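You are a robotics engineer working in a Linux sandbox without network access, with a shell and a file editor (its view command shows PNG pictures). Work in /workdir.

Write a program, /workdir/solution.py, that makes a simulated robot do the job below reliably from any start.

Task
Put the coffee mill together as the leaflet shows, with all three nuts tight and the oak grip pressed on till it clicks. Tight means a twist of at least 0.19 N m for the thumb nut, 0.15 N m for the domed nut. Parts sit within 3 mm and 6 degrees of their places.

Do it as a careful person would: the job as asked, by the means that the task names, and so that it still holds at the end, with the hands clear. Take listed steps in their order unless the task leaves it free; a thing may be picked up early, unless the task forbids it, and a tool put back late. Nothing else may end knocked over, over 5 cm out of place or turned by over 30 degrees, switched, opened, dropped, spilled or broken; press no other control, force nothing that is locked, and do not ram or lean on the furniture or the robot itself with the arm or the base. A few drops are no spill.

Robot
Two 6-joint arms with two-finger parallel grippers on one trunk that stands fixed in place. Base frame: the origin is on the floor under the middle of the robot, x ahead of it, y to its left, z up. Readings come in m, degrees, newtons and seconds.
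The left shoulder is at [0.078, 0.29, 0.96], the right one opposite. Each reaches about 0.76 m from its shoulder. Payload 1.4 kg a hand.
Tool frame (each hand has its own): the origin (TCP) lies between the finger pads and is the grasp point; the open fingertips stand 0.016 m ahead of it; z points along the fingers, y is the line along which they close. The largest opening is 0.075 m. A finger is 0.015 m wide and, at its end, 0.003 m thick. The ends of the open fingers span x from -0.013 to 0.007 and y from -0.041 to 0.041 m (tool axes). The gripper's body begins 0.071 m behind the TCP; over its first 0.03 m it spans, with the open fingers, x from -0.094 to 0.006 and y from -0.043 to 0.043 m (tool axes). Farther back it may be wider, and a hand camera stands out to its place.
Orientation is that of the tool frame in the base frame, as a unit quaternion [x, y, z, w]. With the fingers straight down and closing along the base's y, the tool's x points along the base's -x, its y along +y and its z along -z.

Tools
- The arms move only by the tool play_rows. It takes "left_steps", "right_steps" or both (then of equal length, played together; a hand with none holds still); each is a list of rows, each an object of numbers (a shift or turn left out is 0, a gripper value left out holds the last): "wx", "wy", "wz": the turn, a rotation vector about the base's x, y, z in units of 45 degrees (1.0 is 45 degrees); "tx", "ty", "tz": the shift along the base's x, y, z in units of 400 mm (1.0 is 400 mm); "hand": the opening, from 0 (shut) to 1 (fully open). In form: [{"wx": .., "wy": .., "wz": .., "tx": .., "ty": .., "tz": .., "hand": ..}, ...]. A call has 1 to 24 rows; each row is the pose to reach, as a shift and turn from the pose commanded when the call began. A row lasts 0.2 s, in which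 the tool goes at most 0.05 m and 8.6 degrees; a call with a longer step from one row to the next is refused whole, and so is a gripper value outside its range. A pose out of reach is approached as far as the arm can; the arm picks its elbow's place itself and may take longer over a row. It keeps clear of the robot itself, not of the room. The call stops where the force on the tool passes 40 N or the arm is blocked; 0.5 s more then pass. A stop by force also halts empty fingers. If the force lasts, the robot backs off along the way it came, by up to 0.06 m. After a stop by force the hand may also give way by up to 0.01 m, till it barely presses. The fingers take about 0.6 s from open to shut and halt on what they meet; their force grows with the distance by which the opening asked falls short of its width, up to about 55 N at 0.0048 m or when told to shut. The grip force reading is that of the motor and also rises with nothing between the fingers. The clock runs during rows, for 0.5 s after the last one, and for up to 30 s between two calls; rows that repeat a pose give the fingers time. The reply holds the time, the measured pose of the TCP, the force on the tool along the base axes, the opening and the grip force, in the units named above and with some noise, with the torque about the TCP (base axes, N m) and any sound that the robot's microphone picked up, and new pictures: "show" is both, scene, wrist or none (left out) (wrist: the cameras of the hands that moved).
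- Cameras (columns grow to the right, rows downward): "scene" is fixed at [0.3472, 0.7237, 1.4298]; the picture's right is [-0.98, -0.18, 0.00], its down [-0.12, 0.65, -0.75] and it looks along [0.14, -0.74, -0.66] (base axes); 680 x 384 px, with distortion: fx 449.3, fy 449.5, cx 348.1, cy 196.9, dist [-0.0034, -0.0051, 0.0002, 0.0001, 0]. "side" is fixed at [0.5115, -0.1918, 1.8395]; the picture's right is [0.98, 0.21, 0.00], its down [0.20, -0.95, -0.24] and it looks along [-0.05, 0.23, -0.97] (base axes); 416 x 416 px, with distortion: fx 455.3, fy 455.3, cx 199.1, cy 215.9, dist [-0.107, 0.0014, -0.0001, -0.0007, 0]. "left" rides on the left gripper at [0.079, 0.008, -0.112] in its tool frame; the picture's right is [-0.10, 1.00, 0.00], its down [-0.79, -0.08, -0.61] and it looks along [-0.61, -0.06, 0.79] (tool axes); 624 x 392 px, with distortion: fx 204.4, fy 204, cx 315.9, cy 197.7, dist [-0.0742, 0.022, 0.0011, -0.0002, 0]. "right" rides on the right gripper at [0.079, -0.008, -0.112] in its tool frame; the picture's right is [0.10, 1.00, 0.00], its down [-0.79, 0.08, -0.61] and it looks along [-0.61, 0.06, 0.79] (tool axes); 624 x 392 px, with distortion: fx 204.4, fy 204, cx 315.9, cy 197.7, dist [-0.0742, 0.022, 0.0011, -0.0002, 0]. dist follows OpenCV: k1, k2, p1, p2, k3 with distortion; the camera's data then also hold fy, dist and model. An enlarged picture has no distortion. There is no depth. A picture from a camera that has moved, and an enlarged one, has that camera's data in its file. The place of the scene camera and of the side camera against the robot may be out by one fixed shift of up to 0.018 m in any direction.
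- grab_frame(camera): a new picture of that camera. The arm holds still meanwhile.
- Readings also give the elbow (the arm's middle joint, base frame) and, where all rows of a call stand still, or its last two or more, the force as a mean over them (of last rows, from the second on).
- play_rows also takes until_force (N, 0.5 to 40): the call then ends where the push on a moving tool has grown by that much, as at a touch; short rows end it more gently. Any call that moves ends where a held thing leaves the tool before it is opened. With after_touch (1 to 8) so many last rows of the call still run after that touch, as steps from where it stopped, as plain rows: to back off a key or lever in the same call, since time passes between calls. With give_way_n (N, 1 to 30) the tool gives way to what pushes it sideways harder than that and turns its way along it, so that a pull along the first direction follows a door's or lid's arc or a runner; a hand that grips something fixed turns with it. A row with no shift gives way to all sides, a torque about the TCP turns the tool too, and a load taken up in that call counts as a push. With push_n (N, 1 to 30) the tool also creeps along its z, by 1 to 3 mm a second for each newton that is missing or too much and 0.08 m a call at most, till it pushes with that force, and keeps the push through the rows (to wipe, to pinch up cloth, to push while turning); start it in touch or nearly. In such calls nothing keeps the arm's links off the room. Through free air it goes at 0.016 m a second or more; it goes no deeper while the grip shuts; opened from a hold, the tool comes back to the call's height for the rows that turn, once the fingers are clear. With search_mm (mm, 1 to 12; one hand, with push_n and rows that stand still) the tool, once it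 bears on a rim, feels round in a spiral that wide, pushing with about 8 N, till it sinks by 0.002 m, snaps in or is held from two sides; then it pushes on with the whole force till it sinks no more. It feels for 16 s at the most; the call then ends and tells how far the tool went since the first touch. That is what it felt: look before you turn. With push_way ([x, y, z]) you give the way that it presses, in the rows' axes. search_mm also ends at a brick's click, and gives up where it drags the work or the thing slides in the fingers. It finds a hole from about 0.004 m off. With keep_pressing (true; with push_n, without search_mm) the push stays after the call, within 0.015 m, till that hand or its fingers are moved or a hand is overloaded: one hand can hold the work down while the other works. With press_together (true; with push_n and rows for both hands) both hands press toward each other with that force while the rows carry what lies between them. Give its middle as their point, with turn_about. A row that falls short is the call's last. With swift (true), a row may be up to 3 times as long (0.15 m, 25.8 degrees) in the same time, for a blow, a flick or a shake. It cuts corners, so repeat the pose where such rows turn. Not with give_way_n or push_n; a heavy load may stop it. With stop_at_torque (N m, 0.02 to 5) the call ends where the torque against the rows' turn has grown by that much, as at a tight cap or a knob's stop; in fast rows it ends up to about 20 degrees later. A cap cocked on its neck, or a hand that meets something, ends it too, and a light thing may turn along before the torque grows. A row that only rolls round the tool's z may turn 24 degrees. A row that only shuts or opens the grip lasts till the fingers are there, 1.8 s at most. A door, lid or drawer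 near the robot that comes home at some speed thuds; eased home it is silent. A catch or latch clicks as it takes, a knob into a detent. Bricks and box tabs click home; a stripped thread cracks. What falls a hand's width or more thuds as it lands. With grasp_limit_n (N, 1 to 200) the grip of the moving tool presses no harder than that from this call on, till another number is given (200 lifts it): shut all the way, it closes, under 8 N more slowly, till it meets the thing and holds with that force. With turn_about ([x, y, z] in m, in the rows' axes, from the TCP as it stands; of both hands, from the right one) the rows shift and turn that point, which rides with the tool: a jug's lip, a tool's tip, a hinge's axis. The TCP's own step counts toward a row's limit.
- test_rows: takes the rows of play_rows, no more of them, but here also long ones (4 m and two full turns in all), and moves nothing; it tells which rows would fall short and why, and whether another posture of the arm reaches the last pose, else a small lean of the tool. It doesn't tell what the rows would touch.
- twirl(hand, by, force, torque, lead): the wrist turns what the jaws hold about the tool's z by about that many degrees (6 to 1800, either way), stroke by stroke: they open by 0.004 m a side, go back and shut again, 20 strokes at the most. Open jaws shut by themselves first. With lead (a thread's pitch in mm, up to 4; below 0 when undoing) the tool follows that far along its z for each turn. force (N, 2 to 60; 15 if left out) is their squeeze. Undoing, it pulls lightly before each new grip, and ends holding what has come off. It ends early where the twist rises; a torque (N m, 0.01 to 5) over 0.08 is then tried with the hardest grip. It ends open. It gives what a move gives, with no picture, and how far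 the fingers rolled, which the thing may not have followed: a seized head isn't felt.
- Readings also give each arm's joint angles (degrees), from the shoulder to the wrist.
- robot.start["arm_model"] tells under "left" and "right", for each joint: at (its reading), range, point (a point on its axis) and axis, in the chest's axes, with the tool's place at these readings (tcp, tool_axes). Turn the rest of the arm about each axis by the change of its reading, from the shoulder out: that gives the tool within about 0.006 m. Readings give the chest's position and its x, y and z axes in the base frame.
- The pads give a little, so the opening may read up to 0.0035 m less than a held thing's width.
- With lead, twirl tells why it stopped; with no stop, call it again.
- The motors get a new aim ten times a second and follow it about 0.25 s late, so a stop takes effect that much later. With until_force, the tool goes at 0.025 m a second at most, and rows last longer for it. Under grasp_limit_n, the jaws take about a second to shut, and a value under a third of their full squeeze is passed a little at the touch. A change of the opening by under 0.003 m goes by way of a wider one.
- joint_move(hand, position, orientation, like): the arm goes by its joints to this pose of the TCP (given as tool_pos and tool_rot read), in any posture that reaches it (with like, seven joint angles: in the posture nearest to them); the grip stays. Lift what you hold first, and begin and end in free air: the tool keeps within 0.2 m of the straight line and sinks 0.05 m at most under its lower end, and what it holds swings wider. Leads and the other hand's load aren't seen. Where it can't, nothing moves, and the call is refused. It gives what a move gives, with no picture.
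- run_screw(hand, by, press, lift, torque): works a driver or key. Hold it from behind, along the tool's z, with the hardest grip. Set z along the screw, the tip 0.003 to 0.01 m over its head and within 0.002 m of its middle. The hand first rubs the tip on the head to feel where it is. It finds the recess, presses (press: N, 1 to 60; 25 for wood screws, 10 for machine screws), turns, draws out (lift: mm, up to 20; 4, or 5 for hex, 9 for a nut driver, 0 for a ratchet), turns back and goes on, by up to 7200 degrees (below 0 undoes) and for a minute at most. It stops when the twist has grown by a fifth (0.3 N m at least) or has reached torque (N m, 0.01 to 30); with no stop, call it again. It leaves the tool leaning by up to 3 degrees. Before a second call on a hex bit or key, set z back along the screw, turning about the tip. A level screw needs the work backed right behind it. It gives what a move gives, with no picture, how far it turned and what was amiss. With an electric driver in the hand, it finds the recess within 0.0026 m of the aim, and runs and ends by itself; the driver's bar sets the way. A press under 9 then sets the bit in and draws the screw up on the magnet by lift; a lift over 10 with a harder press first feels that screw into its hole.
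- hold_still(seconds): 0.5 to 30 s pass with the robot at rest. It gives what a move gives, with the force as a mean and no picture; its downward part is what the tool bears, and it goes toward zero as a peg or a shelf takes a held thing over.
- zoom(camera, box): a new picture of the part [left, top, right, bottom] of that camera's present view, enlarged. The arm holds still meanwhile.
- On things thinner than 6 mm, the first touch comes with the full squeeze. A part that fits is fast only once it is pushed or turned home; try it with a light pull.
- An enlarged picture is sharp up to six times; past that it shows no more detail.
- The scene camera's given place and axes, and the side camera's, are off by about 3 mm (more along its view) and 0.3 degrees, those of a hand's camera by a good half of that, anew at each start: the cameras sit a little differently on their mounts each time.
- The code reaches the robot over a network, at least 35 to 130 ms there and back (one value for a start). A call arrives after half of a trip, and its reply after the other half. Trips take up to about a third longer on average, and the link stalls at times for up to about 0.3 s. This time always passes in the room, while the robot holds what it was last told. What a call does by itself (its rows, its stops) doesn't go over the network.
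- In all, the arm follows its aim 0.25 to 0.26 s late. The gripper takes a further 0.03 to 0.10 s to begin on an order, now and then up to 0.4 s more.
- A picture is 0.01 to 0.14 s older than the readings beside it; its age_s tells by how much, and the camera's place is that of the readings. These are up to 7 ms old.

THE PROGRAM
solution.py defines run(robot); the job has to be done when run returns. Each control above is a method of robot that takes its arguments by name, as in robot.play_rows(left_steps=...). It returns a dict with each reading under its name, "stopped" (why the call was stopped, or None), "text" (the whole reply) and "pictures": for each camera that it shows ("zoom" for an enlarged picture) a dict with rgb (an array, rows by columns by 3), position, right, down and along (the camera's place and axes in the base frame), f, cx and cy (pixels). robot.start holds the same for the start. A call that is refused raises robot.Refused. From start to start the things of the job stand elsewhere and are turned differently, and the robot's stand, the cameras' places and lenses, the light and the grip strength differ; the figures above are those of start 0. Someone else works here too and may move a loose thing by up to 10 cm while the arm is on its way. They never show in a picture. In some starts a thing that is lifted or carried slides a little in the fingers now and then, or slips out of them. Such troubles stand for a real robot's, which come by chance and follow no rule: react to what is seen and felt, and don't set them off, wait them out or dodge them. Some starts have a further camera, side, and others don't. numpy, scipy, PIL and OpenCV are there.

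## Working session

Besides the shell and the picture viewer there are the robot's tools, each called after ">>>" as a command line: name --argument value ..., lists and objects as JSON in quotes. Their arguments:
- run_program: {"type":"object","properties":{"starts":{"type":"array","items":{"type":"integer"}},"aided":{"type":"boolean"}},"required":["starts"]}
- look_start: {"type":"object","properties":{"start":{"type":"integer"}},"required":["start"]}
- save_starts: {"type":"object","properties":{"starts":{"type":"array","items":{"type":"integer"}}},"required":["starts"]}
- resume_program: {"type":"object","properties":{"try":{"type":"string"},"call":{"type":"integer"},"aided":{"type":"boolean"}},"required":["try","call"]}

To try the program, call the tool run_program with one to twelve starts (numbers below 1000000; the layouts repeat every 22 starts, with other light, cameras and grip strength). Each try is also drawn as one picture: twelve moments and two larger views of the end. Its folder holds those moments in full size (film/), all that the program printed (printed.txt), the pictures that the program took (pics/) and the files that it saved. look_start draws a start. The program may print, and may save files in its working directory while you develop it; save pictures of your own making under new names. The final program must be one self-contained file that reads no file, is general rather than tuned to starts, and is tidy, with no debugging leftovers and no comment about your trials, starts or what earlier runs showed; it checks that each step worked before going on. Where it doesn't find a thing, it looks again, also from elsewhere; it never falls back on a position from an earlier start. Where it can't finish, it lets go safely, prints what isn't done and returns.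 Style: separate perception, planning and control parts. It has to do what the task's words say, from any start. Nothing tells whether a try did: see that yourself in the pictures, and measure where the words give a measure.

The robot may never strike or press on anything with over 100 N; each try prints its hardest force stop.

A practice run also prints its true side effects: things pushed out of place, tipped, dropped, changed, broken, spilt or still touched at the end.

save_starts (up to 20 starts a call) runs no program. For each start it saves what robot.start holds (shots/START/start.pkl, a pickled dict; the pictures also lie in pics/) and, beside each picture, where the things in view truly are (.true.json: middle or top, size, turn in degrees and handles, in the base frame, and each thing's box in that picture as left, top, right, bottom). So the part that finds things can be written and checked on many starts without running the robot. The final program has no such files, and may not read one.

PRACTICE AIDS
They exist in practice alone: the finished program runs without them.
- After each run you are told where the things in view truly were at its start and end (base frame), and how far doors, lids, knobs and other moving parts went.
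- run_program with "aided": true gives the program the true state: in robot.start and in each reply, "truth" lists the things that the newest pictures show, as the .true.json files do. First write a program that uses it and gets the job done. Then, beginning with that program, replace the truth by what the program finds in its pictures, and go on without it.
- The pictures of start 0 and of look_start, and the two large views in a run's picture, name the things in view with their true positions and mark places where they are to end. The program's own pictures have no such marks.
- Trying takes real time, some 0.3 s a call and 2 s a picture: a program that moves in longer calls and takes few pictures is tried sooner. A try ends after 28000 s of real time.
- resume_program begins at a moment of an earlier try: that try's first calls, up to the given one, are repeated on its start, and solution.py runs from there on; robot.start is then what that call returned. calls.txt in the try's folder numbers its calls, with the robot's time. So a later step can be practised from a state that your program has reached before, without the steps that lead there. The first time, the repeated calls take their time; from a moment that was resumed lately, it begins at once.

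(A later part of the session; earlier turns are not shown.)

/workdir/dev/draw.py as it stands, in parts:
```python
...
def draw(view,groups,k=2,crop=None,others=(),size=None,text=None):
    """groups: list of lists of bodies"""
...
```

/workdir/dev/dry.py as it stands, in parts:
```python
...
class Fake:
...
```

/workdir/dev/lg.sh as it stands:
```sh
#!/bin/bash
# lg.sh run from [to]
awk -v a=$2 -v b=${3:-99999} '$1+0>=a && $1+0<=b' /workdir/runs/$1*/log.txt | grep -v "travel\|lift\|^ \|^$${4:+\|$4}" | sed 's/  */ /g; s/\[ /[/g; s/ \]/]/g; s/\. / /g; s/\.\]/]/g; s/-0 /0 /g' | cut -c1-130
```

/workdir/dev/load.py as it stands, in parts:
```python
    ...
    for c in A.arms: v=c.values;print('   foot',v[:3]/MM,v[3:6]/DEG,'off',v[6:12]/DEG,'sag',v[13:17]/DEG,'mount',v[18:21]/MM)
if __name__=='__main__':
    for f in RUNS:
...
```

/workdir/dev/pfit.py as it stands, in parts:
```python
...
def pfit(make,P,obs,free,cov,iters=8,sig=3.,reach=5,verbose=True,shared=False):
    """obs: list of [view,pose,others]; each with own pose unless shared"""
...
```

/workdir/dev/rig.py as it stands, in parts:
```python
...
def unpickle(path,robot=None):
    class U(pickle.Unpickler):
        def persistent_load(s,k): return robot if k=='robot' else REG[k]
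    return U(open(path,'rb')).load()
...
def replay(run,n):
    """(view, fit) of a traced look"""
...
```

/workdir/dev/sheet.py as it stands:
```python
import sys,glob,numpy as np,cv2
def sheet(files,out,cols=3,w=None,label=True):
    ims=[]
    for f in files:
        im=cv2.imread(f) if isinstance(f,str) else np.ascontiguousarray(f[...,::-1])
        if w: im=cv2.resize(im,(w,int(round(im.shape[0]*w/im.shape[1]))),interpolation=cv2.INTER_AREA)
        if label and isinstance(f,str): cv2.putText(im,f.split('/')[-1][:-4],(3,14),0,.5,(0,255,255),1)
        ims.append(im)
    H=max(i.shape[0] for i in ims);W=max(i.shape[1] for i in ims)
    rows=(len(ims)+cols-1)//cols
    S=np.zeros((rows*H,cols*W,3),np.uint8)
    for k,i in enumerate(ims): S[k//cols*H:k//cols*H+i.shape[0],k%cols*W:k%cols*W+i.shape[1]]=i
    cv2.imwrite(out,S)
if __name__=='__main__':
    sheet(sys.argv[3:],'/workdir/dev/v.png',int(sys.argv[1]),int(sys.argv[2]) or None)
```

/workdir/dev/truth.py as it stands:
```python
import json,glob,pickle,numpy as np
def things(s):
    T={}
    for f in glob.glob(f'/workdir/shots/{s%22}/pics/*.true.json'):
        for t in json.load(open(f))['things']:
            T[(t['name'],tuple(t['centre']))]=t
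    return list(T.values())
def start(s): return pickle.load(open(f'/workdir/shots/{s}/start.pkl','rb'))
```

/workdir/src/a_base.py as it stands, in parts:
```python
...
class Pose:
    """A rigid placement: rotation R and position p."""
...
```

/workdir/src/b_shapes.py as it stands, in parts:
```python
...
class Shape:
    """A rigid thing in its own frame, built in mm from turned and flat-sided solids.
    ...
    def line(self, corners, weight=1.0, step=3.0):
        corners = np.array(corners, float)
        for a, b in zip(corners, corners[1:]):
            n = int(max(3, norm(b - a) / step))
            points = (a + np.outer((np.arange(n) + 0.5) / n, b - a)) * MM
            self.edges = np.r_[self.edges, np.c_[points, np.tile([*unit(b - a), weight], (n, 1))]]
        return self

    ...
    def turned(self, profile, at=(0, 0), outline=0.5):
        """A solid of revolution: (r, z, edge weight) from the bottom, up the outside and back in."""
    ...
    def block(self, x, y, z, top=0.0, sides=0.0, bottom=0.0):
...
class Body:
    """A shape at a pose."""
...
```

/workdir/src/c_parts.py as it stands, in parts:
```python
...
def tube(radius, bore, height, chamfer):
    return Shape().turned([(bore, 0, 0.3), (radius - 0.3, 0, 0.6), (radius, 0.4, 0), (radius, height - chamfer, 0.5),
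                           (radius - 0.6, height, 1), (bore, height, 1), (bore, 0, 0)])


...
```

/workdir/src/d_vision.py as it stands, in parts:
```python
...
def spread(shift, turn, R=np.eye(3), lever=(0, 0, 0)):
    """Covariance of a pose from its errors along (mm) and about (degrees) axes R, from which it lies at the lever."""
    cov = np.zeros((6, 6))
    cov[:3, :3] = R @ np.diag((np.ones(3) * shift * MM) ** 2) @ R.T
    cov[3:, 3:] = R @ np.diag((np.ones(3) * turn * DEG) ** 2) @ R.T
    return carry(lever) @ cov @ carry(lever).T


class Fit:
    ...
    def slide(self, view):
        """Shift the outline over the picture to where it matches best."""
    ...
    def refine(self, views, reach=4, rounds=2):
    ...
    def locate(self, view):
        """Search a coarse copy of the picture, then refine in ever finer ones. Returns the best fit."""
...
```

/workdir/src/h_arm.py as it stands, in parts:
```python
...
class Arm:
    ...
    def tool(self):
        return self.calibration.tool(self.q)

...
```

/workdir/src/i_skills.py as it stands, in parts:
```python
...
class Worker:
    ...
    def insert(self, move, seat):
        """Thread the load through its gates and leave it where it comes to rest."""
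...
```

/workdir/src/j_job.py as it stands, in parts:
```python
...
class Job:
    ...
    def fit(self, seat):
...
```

```bash
cd /workdir; dev/lg.sh 025 171 400 'see box\|off \|grip:'
```

```text
171 MOVE ring burr True 1.56 left [0.29 0.42 0.74] lean 0.25
173 see ring burr q0.67 n224 d [0.8 5.6 2.7 0.2 0.4 0.6]
175 see ring burr q0.64 n225 d [0.4 0.9 -0.7 -0.1 0 -0.9]
179 grip: t210 short [1.1 0.9 0.7 0 -0.4 -0] F [0 0 -0] open 45.2 
181 see ring burr q0.65 n196 d [2.6 1.2 -0.1 0 -0.9 -0.2]
184 see ring burr q0.70 n196 d [-0.2 0 0.2 -0.1 0.7 -0]
186 see both q0.69 n196 d [0 0 0 0 0.1 0]
189 miss [0.11 -0.94 -1.59 -0.14 -0.14 -0.06]
191 miss [0.03 -0.83 -1.56 -0.07 -0.15 0.02]
193 miss [-0.02 -0.88 -1.54 -0.04 -0.17 0.04]
195 miss [-0.02 -0.87 -1.62 0.14 -0.29 0.08]
197 gate 2.8 at [1.43 -0.49]: t230 short [1.8 0.1 -10.8 0.1 -0.2 0.1] F [0 -1 10] open 45.2 
201 see ring burr q0.71 n188 d [1.9 0.2 1.1 0.5 -6.2 0.4]
202 see both q0.46 n287 d [2.1 -0.9 -5.1 -0.8 0.1 0.7]
203 miss [-4.22 0.27 3.48 0.75 5.65 -1.48]
205 miss [-3.17 -0.12 3.16 -0.18 1.2 0.03]
207 miss [-0.79 -0.61 -0.24 -0.45 -0.13 0.17]
209 miss [-0.72 -0.3 -0.31 -0.43 -0.15 -0.07]
211 gate -7.8 at [1.37 1.23]: t242 short [0.8 0 -0.3 -0.1 0 0.1] F [0 1 -1] open 45.2 
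212 home -1.9: t243 short [0.6 -0.1 -1.1 -0.1 0 0.1] F [0 1 1] open 45.2 
216 see ring burr q0.74 n211 d [-2.3 0.4 4.6 -0.9 -0.1 -1.4]
217 see both q0.63 n314 d [2.8 -0.4 -5.4 0.3 -0.8 0.1]
217 SEATED ring burr [-0.51 -0.06 -0.84 0.56 0.83 -1.24]
217 CHECKPOINT 217 done 4 cpu 3
217 MOVE spindle True 1.50 left [0.65 0.05 0.75] lean 49.81
220 see spindle q0.86 n145 d [9 1 -1.1 0.1 0 -1.8]
222 see spindle q0.87 n160 d [-0.4 -0.8 0.1 -0.1 0.1 -0.3]
225 grip: t259 short [-0.5 -0.2 0.1 0.1 0.2 0] F [-1 2 2] open 11.0 
227 see spindle q0.83 n139 d [-1.7 0.7 0.4 0.3 1.1 -0.1]
230 see spindle q0.80 n141 d [-0.2 0.3 0.3 -0.1 -0.1 -0.1]
232 see both q0.80 n142 d [0 0 0.1 -0.2 -0.2 -0]
234 miss [1.76 -1.86 0.13 0.15 -0.49 0.05]
236 miss [-2.32 1.46 -2.39 0.7 0.45 -0.01]
238 miss [0.06 1.87 -0.36 0.21 0.26 0.33]
240 miss [1.16 -0.98 1.17 -0.3 0 0.05]
243 miss [2.22 -1.55 0.93 -0.24 -0.06 0.03]
245 miss [1.24 -1.14 0.19 -0.12 0.16 -0.02]
247 miss [0.04 -0.16 -0.66 0.03 0.4 -0]
248 gate -0.6 at [-4.88 5.46]: t283 short [-2.3 3.8 -7.2 1 1.3 0.7] F [0 1 1] open 11.0 
252 see spindle q0.82 n128 d [-4 4.5 -0.1 2.4 2.1 -0.1]
253 see both q0.86 n224 d [-0.1 0.1 0.4 -0.6 -0.5 0.1]
254 miss [2.87 -4.85 0.64 -1.63 -1.37 -0.33]
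256 miss [2.11 -1.62 -1.96 -0.09 -0.4 -0.09]
258 miss [-0.46 -1.08 -3.18 -0.14 0.25 0.24]
260 miss [0.15 1.23 -3.92 0.5 -0.06 -0.17]
262 gate -7.8 at [0.85 0.65]: t293 short [0.1 1.1 -0.2 0.2 0.2 0.1] F [0 0 -1] open 11.0 
263 home -1.3: t295 short [-0.9 1.3 -1.7 0.3 0.3 0] F [-1 0 1] open 11.0 
267 see spindle q0.88 n141 d [0.8 -0.8 -1 -0.4 -0.4 -0.8]
268 see both q0.88 n275 d [-0.4 0.4 -0.1 0.4 0.4 -0.5]
268 SEATED spindle [-0.42 0.43 -1.06 0.01 0.06 -1.27]
268 CHECKPOINT 268 done 5 cpu 6
268 MOVE spacer True 1.86 left [0.42 -0.06 0.74] lean 20.13
271 see spacer q0.88 n66 d [0.3 -0.8 1 -0.6 -0.6 -0]
273 see spacer q0.88 n64 d [1.4 0.7 -0.2 -0.3 -0.1 -0]
277 grip: t313 short [1.1 2.4 0.9 0.2 0.2 0.1] F [0 1 1] open 14.0 
279 see spacer q0.81 n55 d [0.8 1.5 0 0.1 0.3 0.1]
282 see spacer q0.78 n55 d [0.1 0 0 0 0 -0]
284 see both q0.78 n55 d [0 0 0 0 0 0]
287 miss [0.7 -0.99 0.95 -0.18 -0.2 -0.16]
289 miss [-1.46 0.93 0.55 0.22 0.24 -0.09]
291 miss [-1.37 0.64 0.67 0.14 0.24 0.04]
293 miss [-0.6 0.21 0.79 0.07 0.06 -0.08]
295 gate 1.1 at [-3.16 1.5]: t331 short [-2 1.3 -9.1 0.3 0.7 0] F [0 0 6] open 13.8 
299 see spacer q0.81 n54 d [-2.1 1.3 0.1 2.4 3.8 -0]
300 see both q0.81 n54 d [0 0 0 0 0 0]
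301 miss [3.32 -1.58 1.36 -2.67 -4.05 0.11]
303 miss [0.82 -1.43 -0.68 -0.29 -0.33 -0.25]
305 miss [-1.51 1.68 -1.5 0.37 0.18 0.09]
307 miss [-0.45 0.81 -1.19 0.18 -0.05 0.11]
309 gate -9.5 at [2.32 -0.9]: t342 short [2.1 -1 1.5 -0.4 -0.6 0.1] F [1 0 0] open 13.8 
310 home 1.5: t346 short [1.8 -0.3 -4.6 -0.2 -0.1 -0] F [-2 0 7] open 13.8 
314 see spacer q0.80 n58 d [-2.8 1.9 3.3 -0.9 -0.9 -0]
315 see both q0.57 n103 d [2.6 -2.1 -3.5 0.2 0.1 0]
315 SEATED spacer [0.2 0.18 -0.15 0.6 0.85 0]
315 CHECKPOINT 315 done 6 cpu 9
315 MOVE spacer True 1.69 right [0.48 -0.16 0.74] lean 10.03
318 see spacer q0.87 n65 d [-0.5 0 4.1 0.2 -0.8 -0]
320 see spacer q0.89 n66 d [0.2 -1.2 0.2 0 -0.1 0]
324 grip: t362 short [0.7 -0.1 -0.8 0.1 -0.2 -0] F [1 0 0] open 14.2 
326 see spacer q0.90 n60 d [1.2 0.2 -1.2 0.4 -0.2 0]
329 see spacer q0.88 n60 d [0 0.1 -0.1 -0.1 0 0]
331 see both q0.88 n60 d [0 0 0 0 0 -0]
334 miss [-0.7 1.42 0.15 0.17 -0.07 -0]
336 miss [-0.41 0.81 0.4 0.01 -0.12 -0.01]
338 miss [-0.39 0.83 0.43 -0.01 -0.1 -0.03]
340 miss [-0.39 0.72 0.44 0 -0.12 0]
342 gate -8.4 at [-0.68 2.12]: t382 short [-0.3 1.4 0.4 0.2 -0.1 0.1] F [-1 0 -1] open 14.0 
343 home 3.1: t386 short [0.8 1.4 -6.2 0.1 0 -0.1] F [0 1 7] open 14.0 
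347 see spacer q0.80 n58 d [-0.3 -3 4.9 0.9 0 -0]
348 see both q0.63 n108 d [0.2 3.3 -4.9 -0.6 -0.3 -0]
348 SEATED spacer [0.07 -0.28 -0.03 -0.28 0.29 -0]
348 CHECKPOINT 348 done 7 cpu 12
348 MOVE hopper True 0.51 left [0.4 0.3 0.74] lean 27.89
351 see hopper q0.84 n291 d [0.7 4.5 0.9 -0.2 0.1 0]
353 see hopper q0.85 n286 d [0.4 -1.4 -1 0.1 0 -0]
355 grip: t402 short [-0.5 -0.3 -0.2 0.1 0.2 -0.1] F [0 0 -0] open 4.4 
357 see hopper q0.86 n247 d [0.4 -0.2 0.1 -1.6 -0.8 0.1]
360 see hopper q0.91 n247 d [-0.1 0 0.1 -0.1 0 -0]
362 see both q0.91 n247 d [0 0 0 0 0 -0]
364 miss [-2.25 -0.32 0.26 -0.42 -0.11 -0.46]
366 miss [-0.47 -0.96 0.67 -0.54 -0.27 -0.08]
368 miss [4.66 -0.25 0.48 -0.11 -0.43 -0.19]
370 miss [1.2 0.09 1.52 -0.05 -0.04 0.43]
372 miss [-0.58 0.51 1.3 0.02 -0.01 -0.14]
373 gate 1.0 at [-0.78 4.25]: t425 short [-0.2 2.8 -8.2 1.3 0 0.2] F [0 2 4] open 4.4 
377 see hopper q0.90 n224 d [-0.1 -0.1 0.1 -0.1 0.1 -0]
378 see both q0.54 n461 d [2 -2.4 -2.9 -0.4 -0.3 0]
379 miss [-1.83 3.67 1.37 0.95 0.06 0.07]
381 miss [0.01 0.01 0.53 -0.03 -0.16 -0.05]
382 gate -7.8 at [0.86 -0.46]: t433 short [0.5 -0.3 -0.4 -0.2 -0.3 0.1] F [0 0 -1] open 4.4 
383 home -0.8: t434 short [0.1 0 -2.4 -0.2 -0.2 0.1] F [0 0 1] open 4.4 
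387 see hopper q0.89 n265 d [-2.2 2.7 3.1 -0.1 0 -0]
388 see both q0.54 n477 d [2.1 -2.2 -3.9 -0.2 -0.3 0]
388 SEATED hopper [0.12 -0.5 -0.76 0.24 0.25 0]
388 CHECKPOINT 388 done 8 cpu 16
388 MOVE bridge True 2.31 right [0.59 -0.12 0.74] lean 30.03
391 see bridge q0.86 n173 d [3.3 0.7 0.6 0 -0.2 0.1]
393 see bridge q0.85 n151 d [0.3 -1.5 0.4 0 0.1 -0.1]
395 grip: t447 short [-0.9 -1.5 -0.8 -0.2 0.3 -0.1] F [1 0 0] open 23.6 
397 see bridge q0.88 n150 d [-0.7 -0.7 -0.6 0 0 -0.2]
399 Traceback (most recent call last):
```

```bash
cd /workdir; grep -n "^39[6-9]\|^18[2-6]" runs/025_start20/log.txt | cut -c1-150; tail -4 runs/025_start20/calls.txt | cut -c1-200; python - <<'E'
import sys,glob;sys.path.insert(0,'/workdir/dev')
from sheet import sheet
import os
d='/workdir/runs/025_start20/t/'
fs=[sorted(glob.glob(d+f'{n:04d}_*.jpg'),key=os.path.getmtime)[-1] for n in (186,202,232,284,300,399)]
sheet(fs,'/workdir/dev/v.png',3,520,False)
E
```

```text
9:182   travel: t216 short [0. 0. 0. 0. 0. 0.] F [-0. -1. -1.] open 45.2  
10:183   see box q0.77 n408 d [-1.3 -0.  -1.1  0.  -0.  -0.1]
11:184   see ring burr q0.70 n196 d [-0.2 -0.   0.2 -0.1  0.7 -0. ]
12:185   travel: t220 short [0. 0. 0. 0. 0. 0.] F [ 0. -1.  0.] open 55.2  
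13:186   see box q0.87 n371 d [-2.3  5.3  1.9  0.3 -0.3 -0. ]
14:186   see both q0.69 n196 d [ 0.  -0.  -0.   0.   0.1  0. ]
218:396   lift: t449 short [0. 0. 0. 0. 0. 0.] F [-0.  0. -4.] open 23.6  
219:397   see bridge q0.88 n150 d [-0.7 -0.7 -0.6  0.   0.  -0.2]
220:398   travel: t452 short [0. 0. 0. 0. 0. 0.] F [ 1.  0. -3.] open 23.6  
221:399   see box q0.00 n0 d [0. 0. 0. 0. 0. 0.]
222:399 Traceback (most recent call last):
396 449.2 s play_rows
397 449.3 s zoom
398 451.6 s play_rows
399 451.7 s zoom
```

View /workdir/dev/v.png

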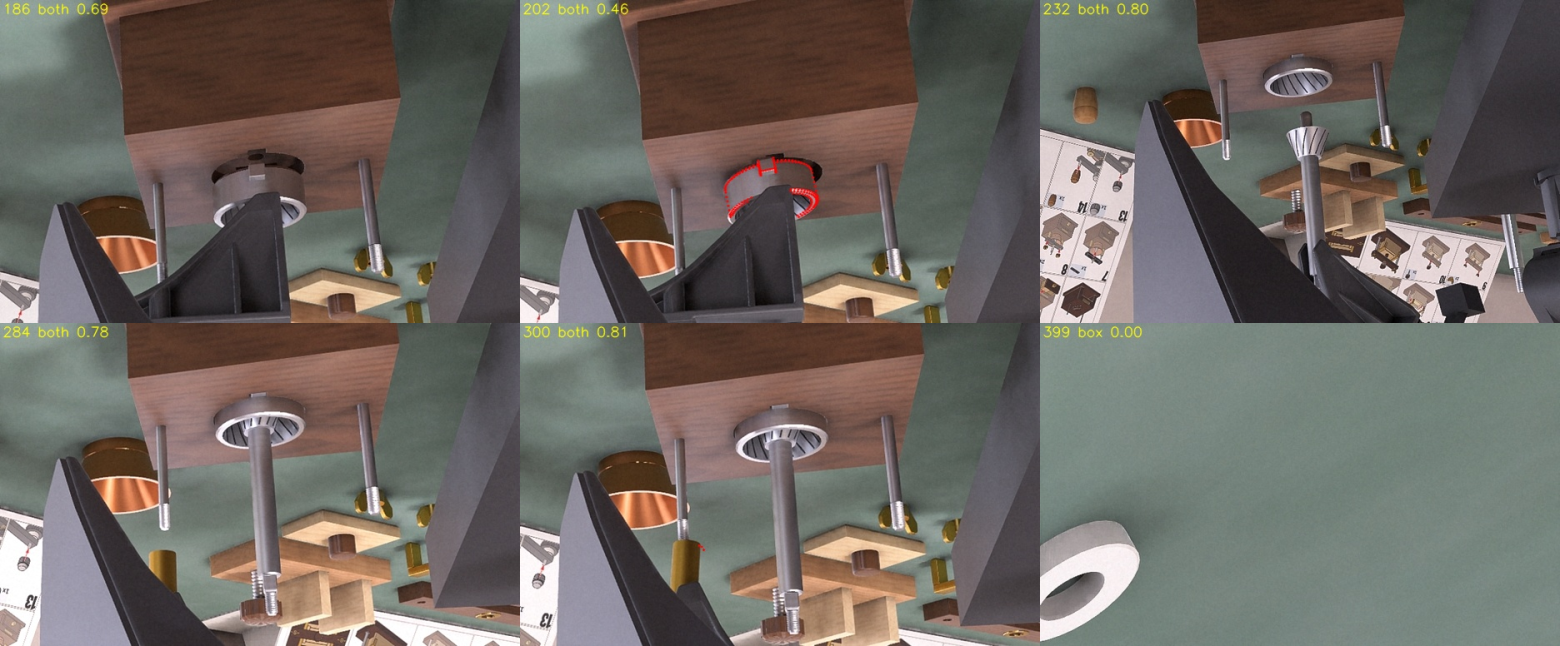

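```bash
cd /workdir; cat > dev/m19.py <<'E'
from rig import *
from load import *
from pfit import pfit
builtins.log=lambda *a:None
def ring(p):
    s=Shape().turned([(p['hb'],0,.7),(p['rb'],0,.2),(p['r'],p['zb'],.3),(p['r'],p['zt'],1),(p['rt'],p['z'],.3),(p['h'],p['z'],1),(p['hb'],0,0)])
    w,l,z=p['w'],p['l'],p['z1']
    for k in(-1,1):
        s.block((-w,w),(22.7*k,l*k),(p['z0'],z)).line([(-w,22.8*k,z),(-w,l*k,z),(w,l*k,z),(w,22.8*k,z)],1,1)
        for x in(-w,w): s.line([(x,l*k,p['z0']),(x,l*k,z)],.7,1).line([(x,22.8*k,p['z0']),(x,22.8*k,z)],.5,1)
    return s
def hopper(p): return Shape().turned([(p['hb'],0,.5),(p['r0'],0,.5),(p['r0'],p['z1'],.5),(p['r'],p['z'],1),(p['h'],p['z'],1),(p['h1'],p['z2'],.7),(p['hb'],p['z2']-2,0),(p['hb'],0,0)])
def spindle(p):
    s=Shape().turned([(0,0,0),(p['rp']-.7,0,0),(p['rp'],1,0),(p['rp'],p['z0'],0),(p['r0'],p['z0'],.7),(p['r1'],p['z1'],.7),(0,p['z1'],0)],outline=1)
    s.turned([(p['r'],p['z1'],.5),(p['r'],p['z2']-.5,.5),(p['r']-.5,p['z2'],.5),(0,p['z2'],0)],outline=1)
    s.block((-p['s'],p['s']),(-p['s'],p['s']),(p['z2'],p['z3']),1,1,.5)
    return s.turned([(p['rt'],p['z3'],0),(p['rt'],p['z']-1.2,0),(2,p['z'],.7),(0,p['z'],0)],outline=1)
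def tubep(p): return tube(p['r'],p['h'],p['z'],p['c'])
def pair(run,a,b):
    v,f=[x for x in replay(run,a)][-1];w,g=replay(run,b)[-1]
    oth=[o for o in g.others if o.shape not in (PALM,*FINGERS.values())]+v.riders
    w.riders=[]
    return [[v,g.pose,oth],[w,g.pose,oth]]
def refit(make,P,run,pairs,fixed=()):
    ims=[];out=[]
    for a,b in pairs:
        obs=pair(run,a,b);Q=dict(P)
        near=Fit([Body(make(P),obs[0][1])],spread(1.5,1),obs[0][2]).slide(obs[1][0])
        obs[0][1]=obs[1][1]=near.pose
        for r in range(2): Q=pfit(make,Q,obs,[k for k in P if k not in fixed],spread(2,1),iters=6,reach=6,verbose=r==1,shared=True)
        ims+=[draw(o[0],[[Body(make(Q),o[1])]],2,20,others=o[2],size=(380,380)) for o in obs]
    return ims
if __name__=='__main__':
    ims=refit(ring,dict(hb=15.8,rb=20.3,r=23.1,zb=2.4,zt=19.2,rt=22.2,h=19.8,w=3.85,l=28.7,z1=8.8,z0=2,z=20),'025',[(216,217),(184,186)])[2:]
    ims+=refit(hopper,dict(hb=26.1,r0=27.9,z1=10.7,r=42.1,h=38.9,h1=21,z2=11.1,z=41),'025',[(387,388),(377,378)])[2:]
    ims+=refit(tubep,dict(r=7.18,h=3.2,z=42,c=.6),'025',[(314,315),(347,348),(329,331)])[2:4]
    ims+=refit(spindle,dict(rp=4.2,z0=13.6,r0=14.25,r1=8.05,z1=33.4,r=6,z2=120.8,s=3.4,z3=130,rt=3,z=142.9),'025',[(230,232),(252,253),(267,268)])[:2]
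    sheet(ims,'/workdir/dev/v.png',4)
E
python dev/m19.py
```

```text
Q [0.56 0.89]
hb=15.81(3.00) rb=20.31(3.00) r=23.50(0.02) zb=3.56(1.49) zt=18.72(1.31) rt=22.84(0.03) h=20.27(0.02) w=5.20(1.04) l=28.71(3.00) z1=8.38(2.87) z0=2.01(3.00) z=20.09(1.31)
Q [0.26 0.84]
hb=16.04(0.16) rb=19.43(3.00) r=23.11(0.03) zb=1.98(0.33) zt=19.00(0.33) rt=22.21(0.05) h=19.94(0.04) w=3.55(0.06) l=28.61(0.08) z1=9.08(0.33) z0=2.01(3.00) z=20.33(0.32)
Q [0.86 0.93]
hb=26.11(3.00) r0=28.93(0.06) z1=10.69(0.09) r=43.05(0.02) h=39.73(0.02) h1=20.59(0.04) z2=10.29(0.17) z=40.97(0.10)
Q [0.92 0.93]
hb=25.80(0.13) r0=28.91(0.06) z1=10.68(0.08) r=43.04(0.02) h=39.71(0.02) h1=21.47(0.07) z2=10.57(0.15) z=41.02(0.09)
Q [0.63 0.85]
r=7.38(0.02) h=2.91(0.10) z=41.68(0.15) c=-0.43(0.07)
Q [0.8  0.76]
r=7.47(0.02) h=3.36(0.03) z=42.13(0.12) c=0.48(0.07)
Q [0.32 0.79]
r=7.10(0.03) h=3.21(0.06) z=42.39(0.14) c=0.98(0.13)
Q [0.83 0.9 ]
rp=4.11(0.12) z0=15.19(0.49) r0=14.32(0.07) r1=8.05(0.07) z1=35.05(0.49) r=6.00(0.03) z2=121.25(0.50) s=3.90(0.10) z3=131.16(0.50) rt=2.56(0.10) z=143.41(0.50)
Q [0.85 0.94]
rp=4.21(3.00) z0=13.94(1.12) r0=14.47(0.07) r1=7.99(0.07) z1=33.60(1.12) r=6.00(3.00) z2=120.29(1.12) s=3.35(0.09) z3=130.40(1.12) rt=2.71(0.09) z=142.04(1.12)
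Q [0.87 0.9 ]
rp=4.21(3.00) z0=13.62(2.87) r0=14.31(0.98) r1=8.06(0.07) z1=33.81(1.19) r=6.00(0.02) z2=120.49(1.19) s=3.39(0.06) z3=130.13(1.19) rt=2.95(0.06) z=143.07(1.19)
```

View /workdir/dev/v.png

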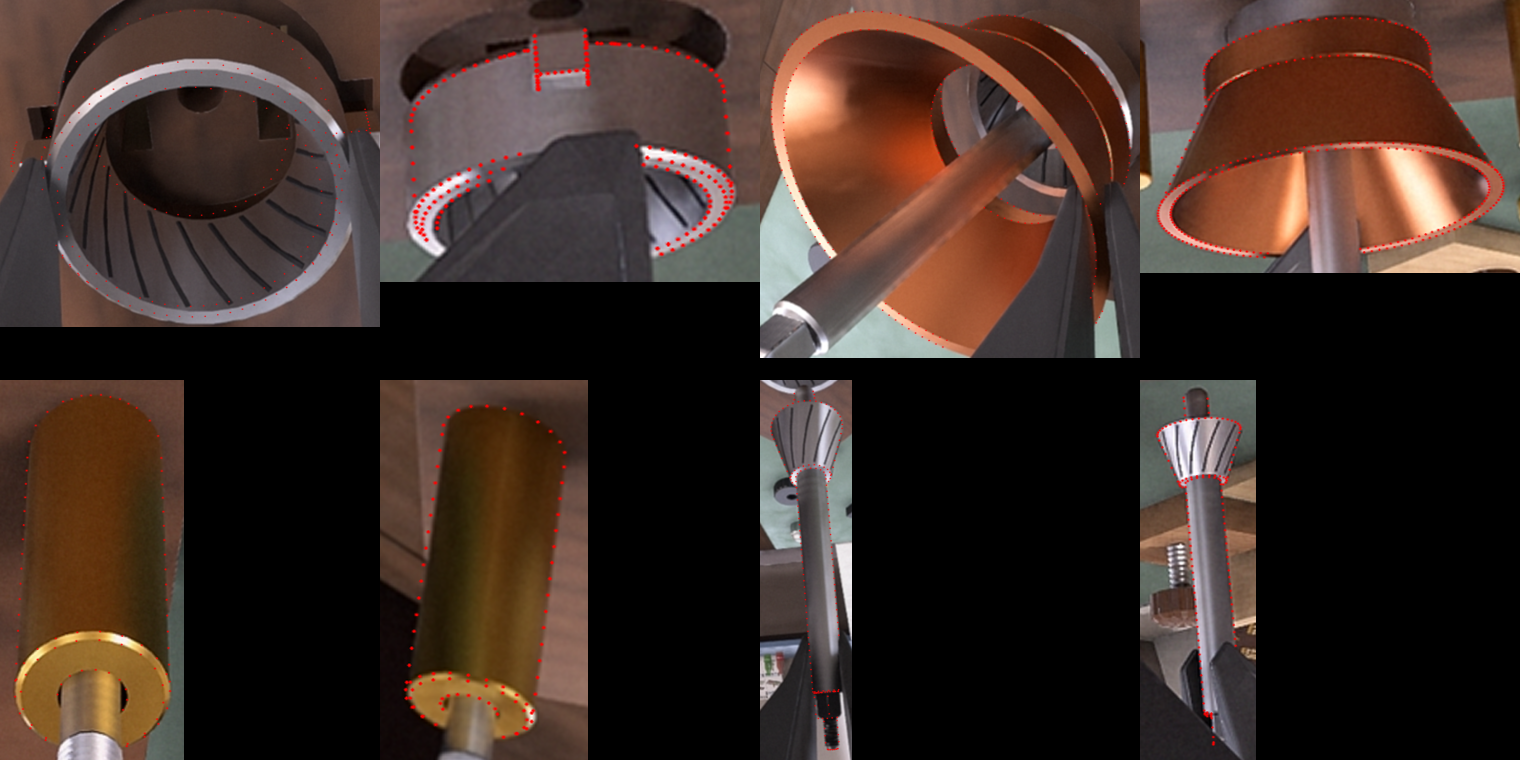

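```bash
cd /workdir; cat > dev/m20.py <<'E'
from m19 import *
def scaled(make,P,run,pairs,fixed=(),show=(0,),keep=()):
    """dimensions from (near, side) pairs: scale first, then every one"""
    ims=[];Qs=[]
    for i,(a,b) in enumerate(pairs):
        obs=pair(run,a,b);v,f=replay(run,a)[-1];w=obs[1][0];best=None
        T=Fit([Body(make(P),f.pose)],spread(1.5,1),obs[0][2]).locate(v).pose;Q=dict(P)
        o=[[v,T,obs[0][2]]];Q=pfit(make,Q,o,[k for k in P if k not in fixed and k not in keep],spread(1,1),iters=6,reach=6,sig=.3,verbose=False);T=o[0][1]
        for s in np.arange(.96,1.08,.005):
            Ps={k:x*s if k not in fixed else x for k,x in Q.items()};Ts=Pose(v.pose.p+s*(T.p-v.pose.p),T.R)
            q=Fit([Body(make(Ps),Ts)],spread(.15,.1),obs[1][2]).refine([w],3).quality
            if best is None or q>best[0]: best=q,s,Ps,Ts
        _,s,Q,T=best;obs[0][1]=obs[1][1]=T;print('scale %.3f q %.2f'%(s,best[0]),end=' ')
        Q=pfit(make,Q,obs,[k for k in P if k not in fixed],spread(1,1),iters=7,reach=4,shared=True,sig=1.);Qs.append(Q)
        if i in show: ims+=[draw(o[0],[[Body(make(Q),o[1])]],2,20,others=o[2],size=(380,380)) for o in obs]
    return ims
if __name__=='__main__':
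    ims=scaled(ring,dict(hb=15.8,rb=20.3,r=23.1,zb=2.4,zt=19.2,rt=22.2,h=19.8,w=3.6,l=27.7,z1=8.8,z0=2,z=20),'025',[(216,217),(184,186),(201,202)],show=(0,1),keep=('r',))
    ims+=scaled(tubep,dict(r=7.18,h=3.2,z=41,c=.6),'025',[(314,315),(347,348),(329,331),(282,284),(299,300)],show=(2,3),keep=('r',))
    sheet(ims,'/workdir/dev/v.png',4)
E
python dev/m20.py; cat > dev/r1.py <<'E'
from dry import *
job=unpickle('/workdir/runs/025_start20/state_388.pkl');F=Fake(truth.start(20))
for a in job.arms: a.robot=F;F.q[a.side]=a.aim
builtins.log=dbg.log;builtins.status=lambda arm,t='':print(t,arm.side,arm.q/DEG,arm.tool.p)
job.fit(SEATS[6])
E
python dev/r1.py 2>&1 | head -12
```

```text
scale 1.040 q 0.93 Q [0.93 0.9 ]
hb=16.29(1.00) rb=21.12(1.00) r=24.03(0.01) zb=2.59(0.99) zt=19.72(0.58) rt=22.98(0.03) h=20.41(0.01) w=3.72(1.00) l=28.79(1.00) z1=9.29(1.00) z0=2.09(1.00) z=20.79(0.58)
scale 1.040 q 0.89 Q [0.88 0.8 ]
hb=15.97(0.05) rb=21.42(0.40) r=24.05(0.02) zb=1.94(0.14) zt=19.12(0.13) rt=22.99(0.03) h=20.44(0.02) w=3.95(0.06) l=28.66(0.05) z1=8.29(0.16) z0=2.09(1.00) z=20.18(0.13)
scale 1.040 q 0.89 Q [0.88 0.88]
hb=15.94(0.04) rb=20.89(0.44) r=24.02(0.02) zb=1.92(0.15) zt=19.16(0.13) rt=22.96(0.03) h=20.41(0.02) w=3.95(0.06) l=28.65(0.06) z1=8.54(0.16) z0=2.09(1.00) z=20.19(0.13)
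scale 1.035 q 0.84 Q [0.82 0.74]
r=7.42(0.02) h=3.29(0.04) z=42.37(0.13) c=0.49(0.06)
scale 1.040 q 0.82 Q [0.82 0.75]
r=7.48(0.02) h=3.37(0.03) z=42.17(0.12) c=0.49(0.06)
scale 1.035 q 0.84 Q [0.89 0.85]
r=7.50(0.02) h=3.34(0.02) z=42.30(0.12) c=0.53(0.05)
scale 1.035 q 0.73 Q [0.84 0.72]
r=7.41(0.03) h=3.25(0.03) z=42.62(0.14) c=0.47(0.06)
scale 1.035 q 0.86 Q [0.85 0.85]
r=7.40(0.02) h=3.23(0.03) z=42.53(0.11) c=0.47(0.07)
MOVE bridge True 2.31 right [ 0.59 -0.12  0.74] lean 30.03
travel left [35. -5. 88. 82. -0.  0.] [0.27 0.45 1.07]
travel right [19.37 51.9  74.61 26.39  4.64  8.63] [ 0.57 -0.12  0.79]
  off [-0.02  0.   -0.01]
grip right [18.88 59.97 67.54 25.34  4.4   8.19] [ 0.59 -0.12  0.76]
lift right [18.86 57.04 65.94 29.86  4.39  8.17] [ 0.59 -0.12  0.79]
travel right [64.05 31.98 63.08 74.19 25.14 60.38] [0.28 0.09 0.98]
  miss [ 0.    0.01  0.01  0.   -0.   -0.  ]
  miss [ 0.01  0.01  0.01  0.   -0.   -0.  ]
gate -8.0 at [0.01 0.02] right [64.1  31.23 74.29 63.76 25.15 60.44] [0.28 0.08 0.94]
  miss [ 0.01  0.01  0.01  0.   -0.   -0.  ]
gate -8.0 at [0.01 0.02] right [64.14 31.95 80.79 56.56 25.16 60.49] [0.28 0.08 0.9 ]
```

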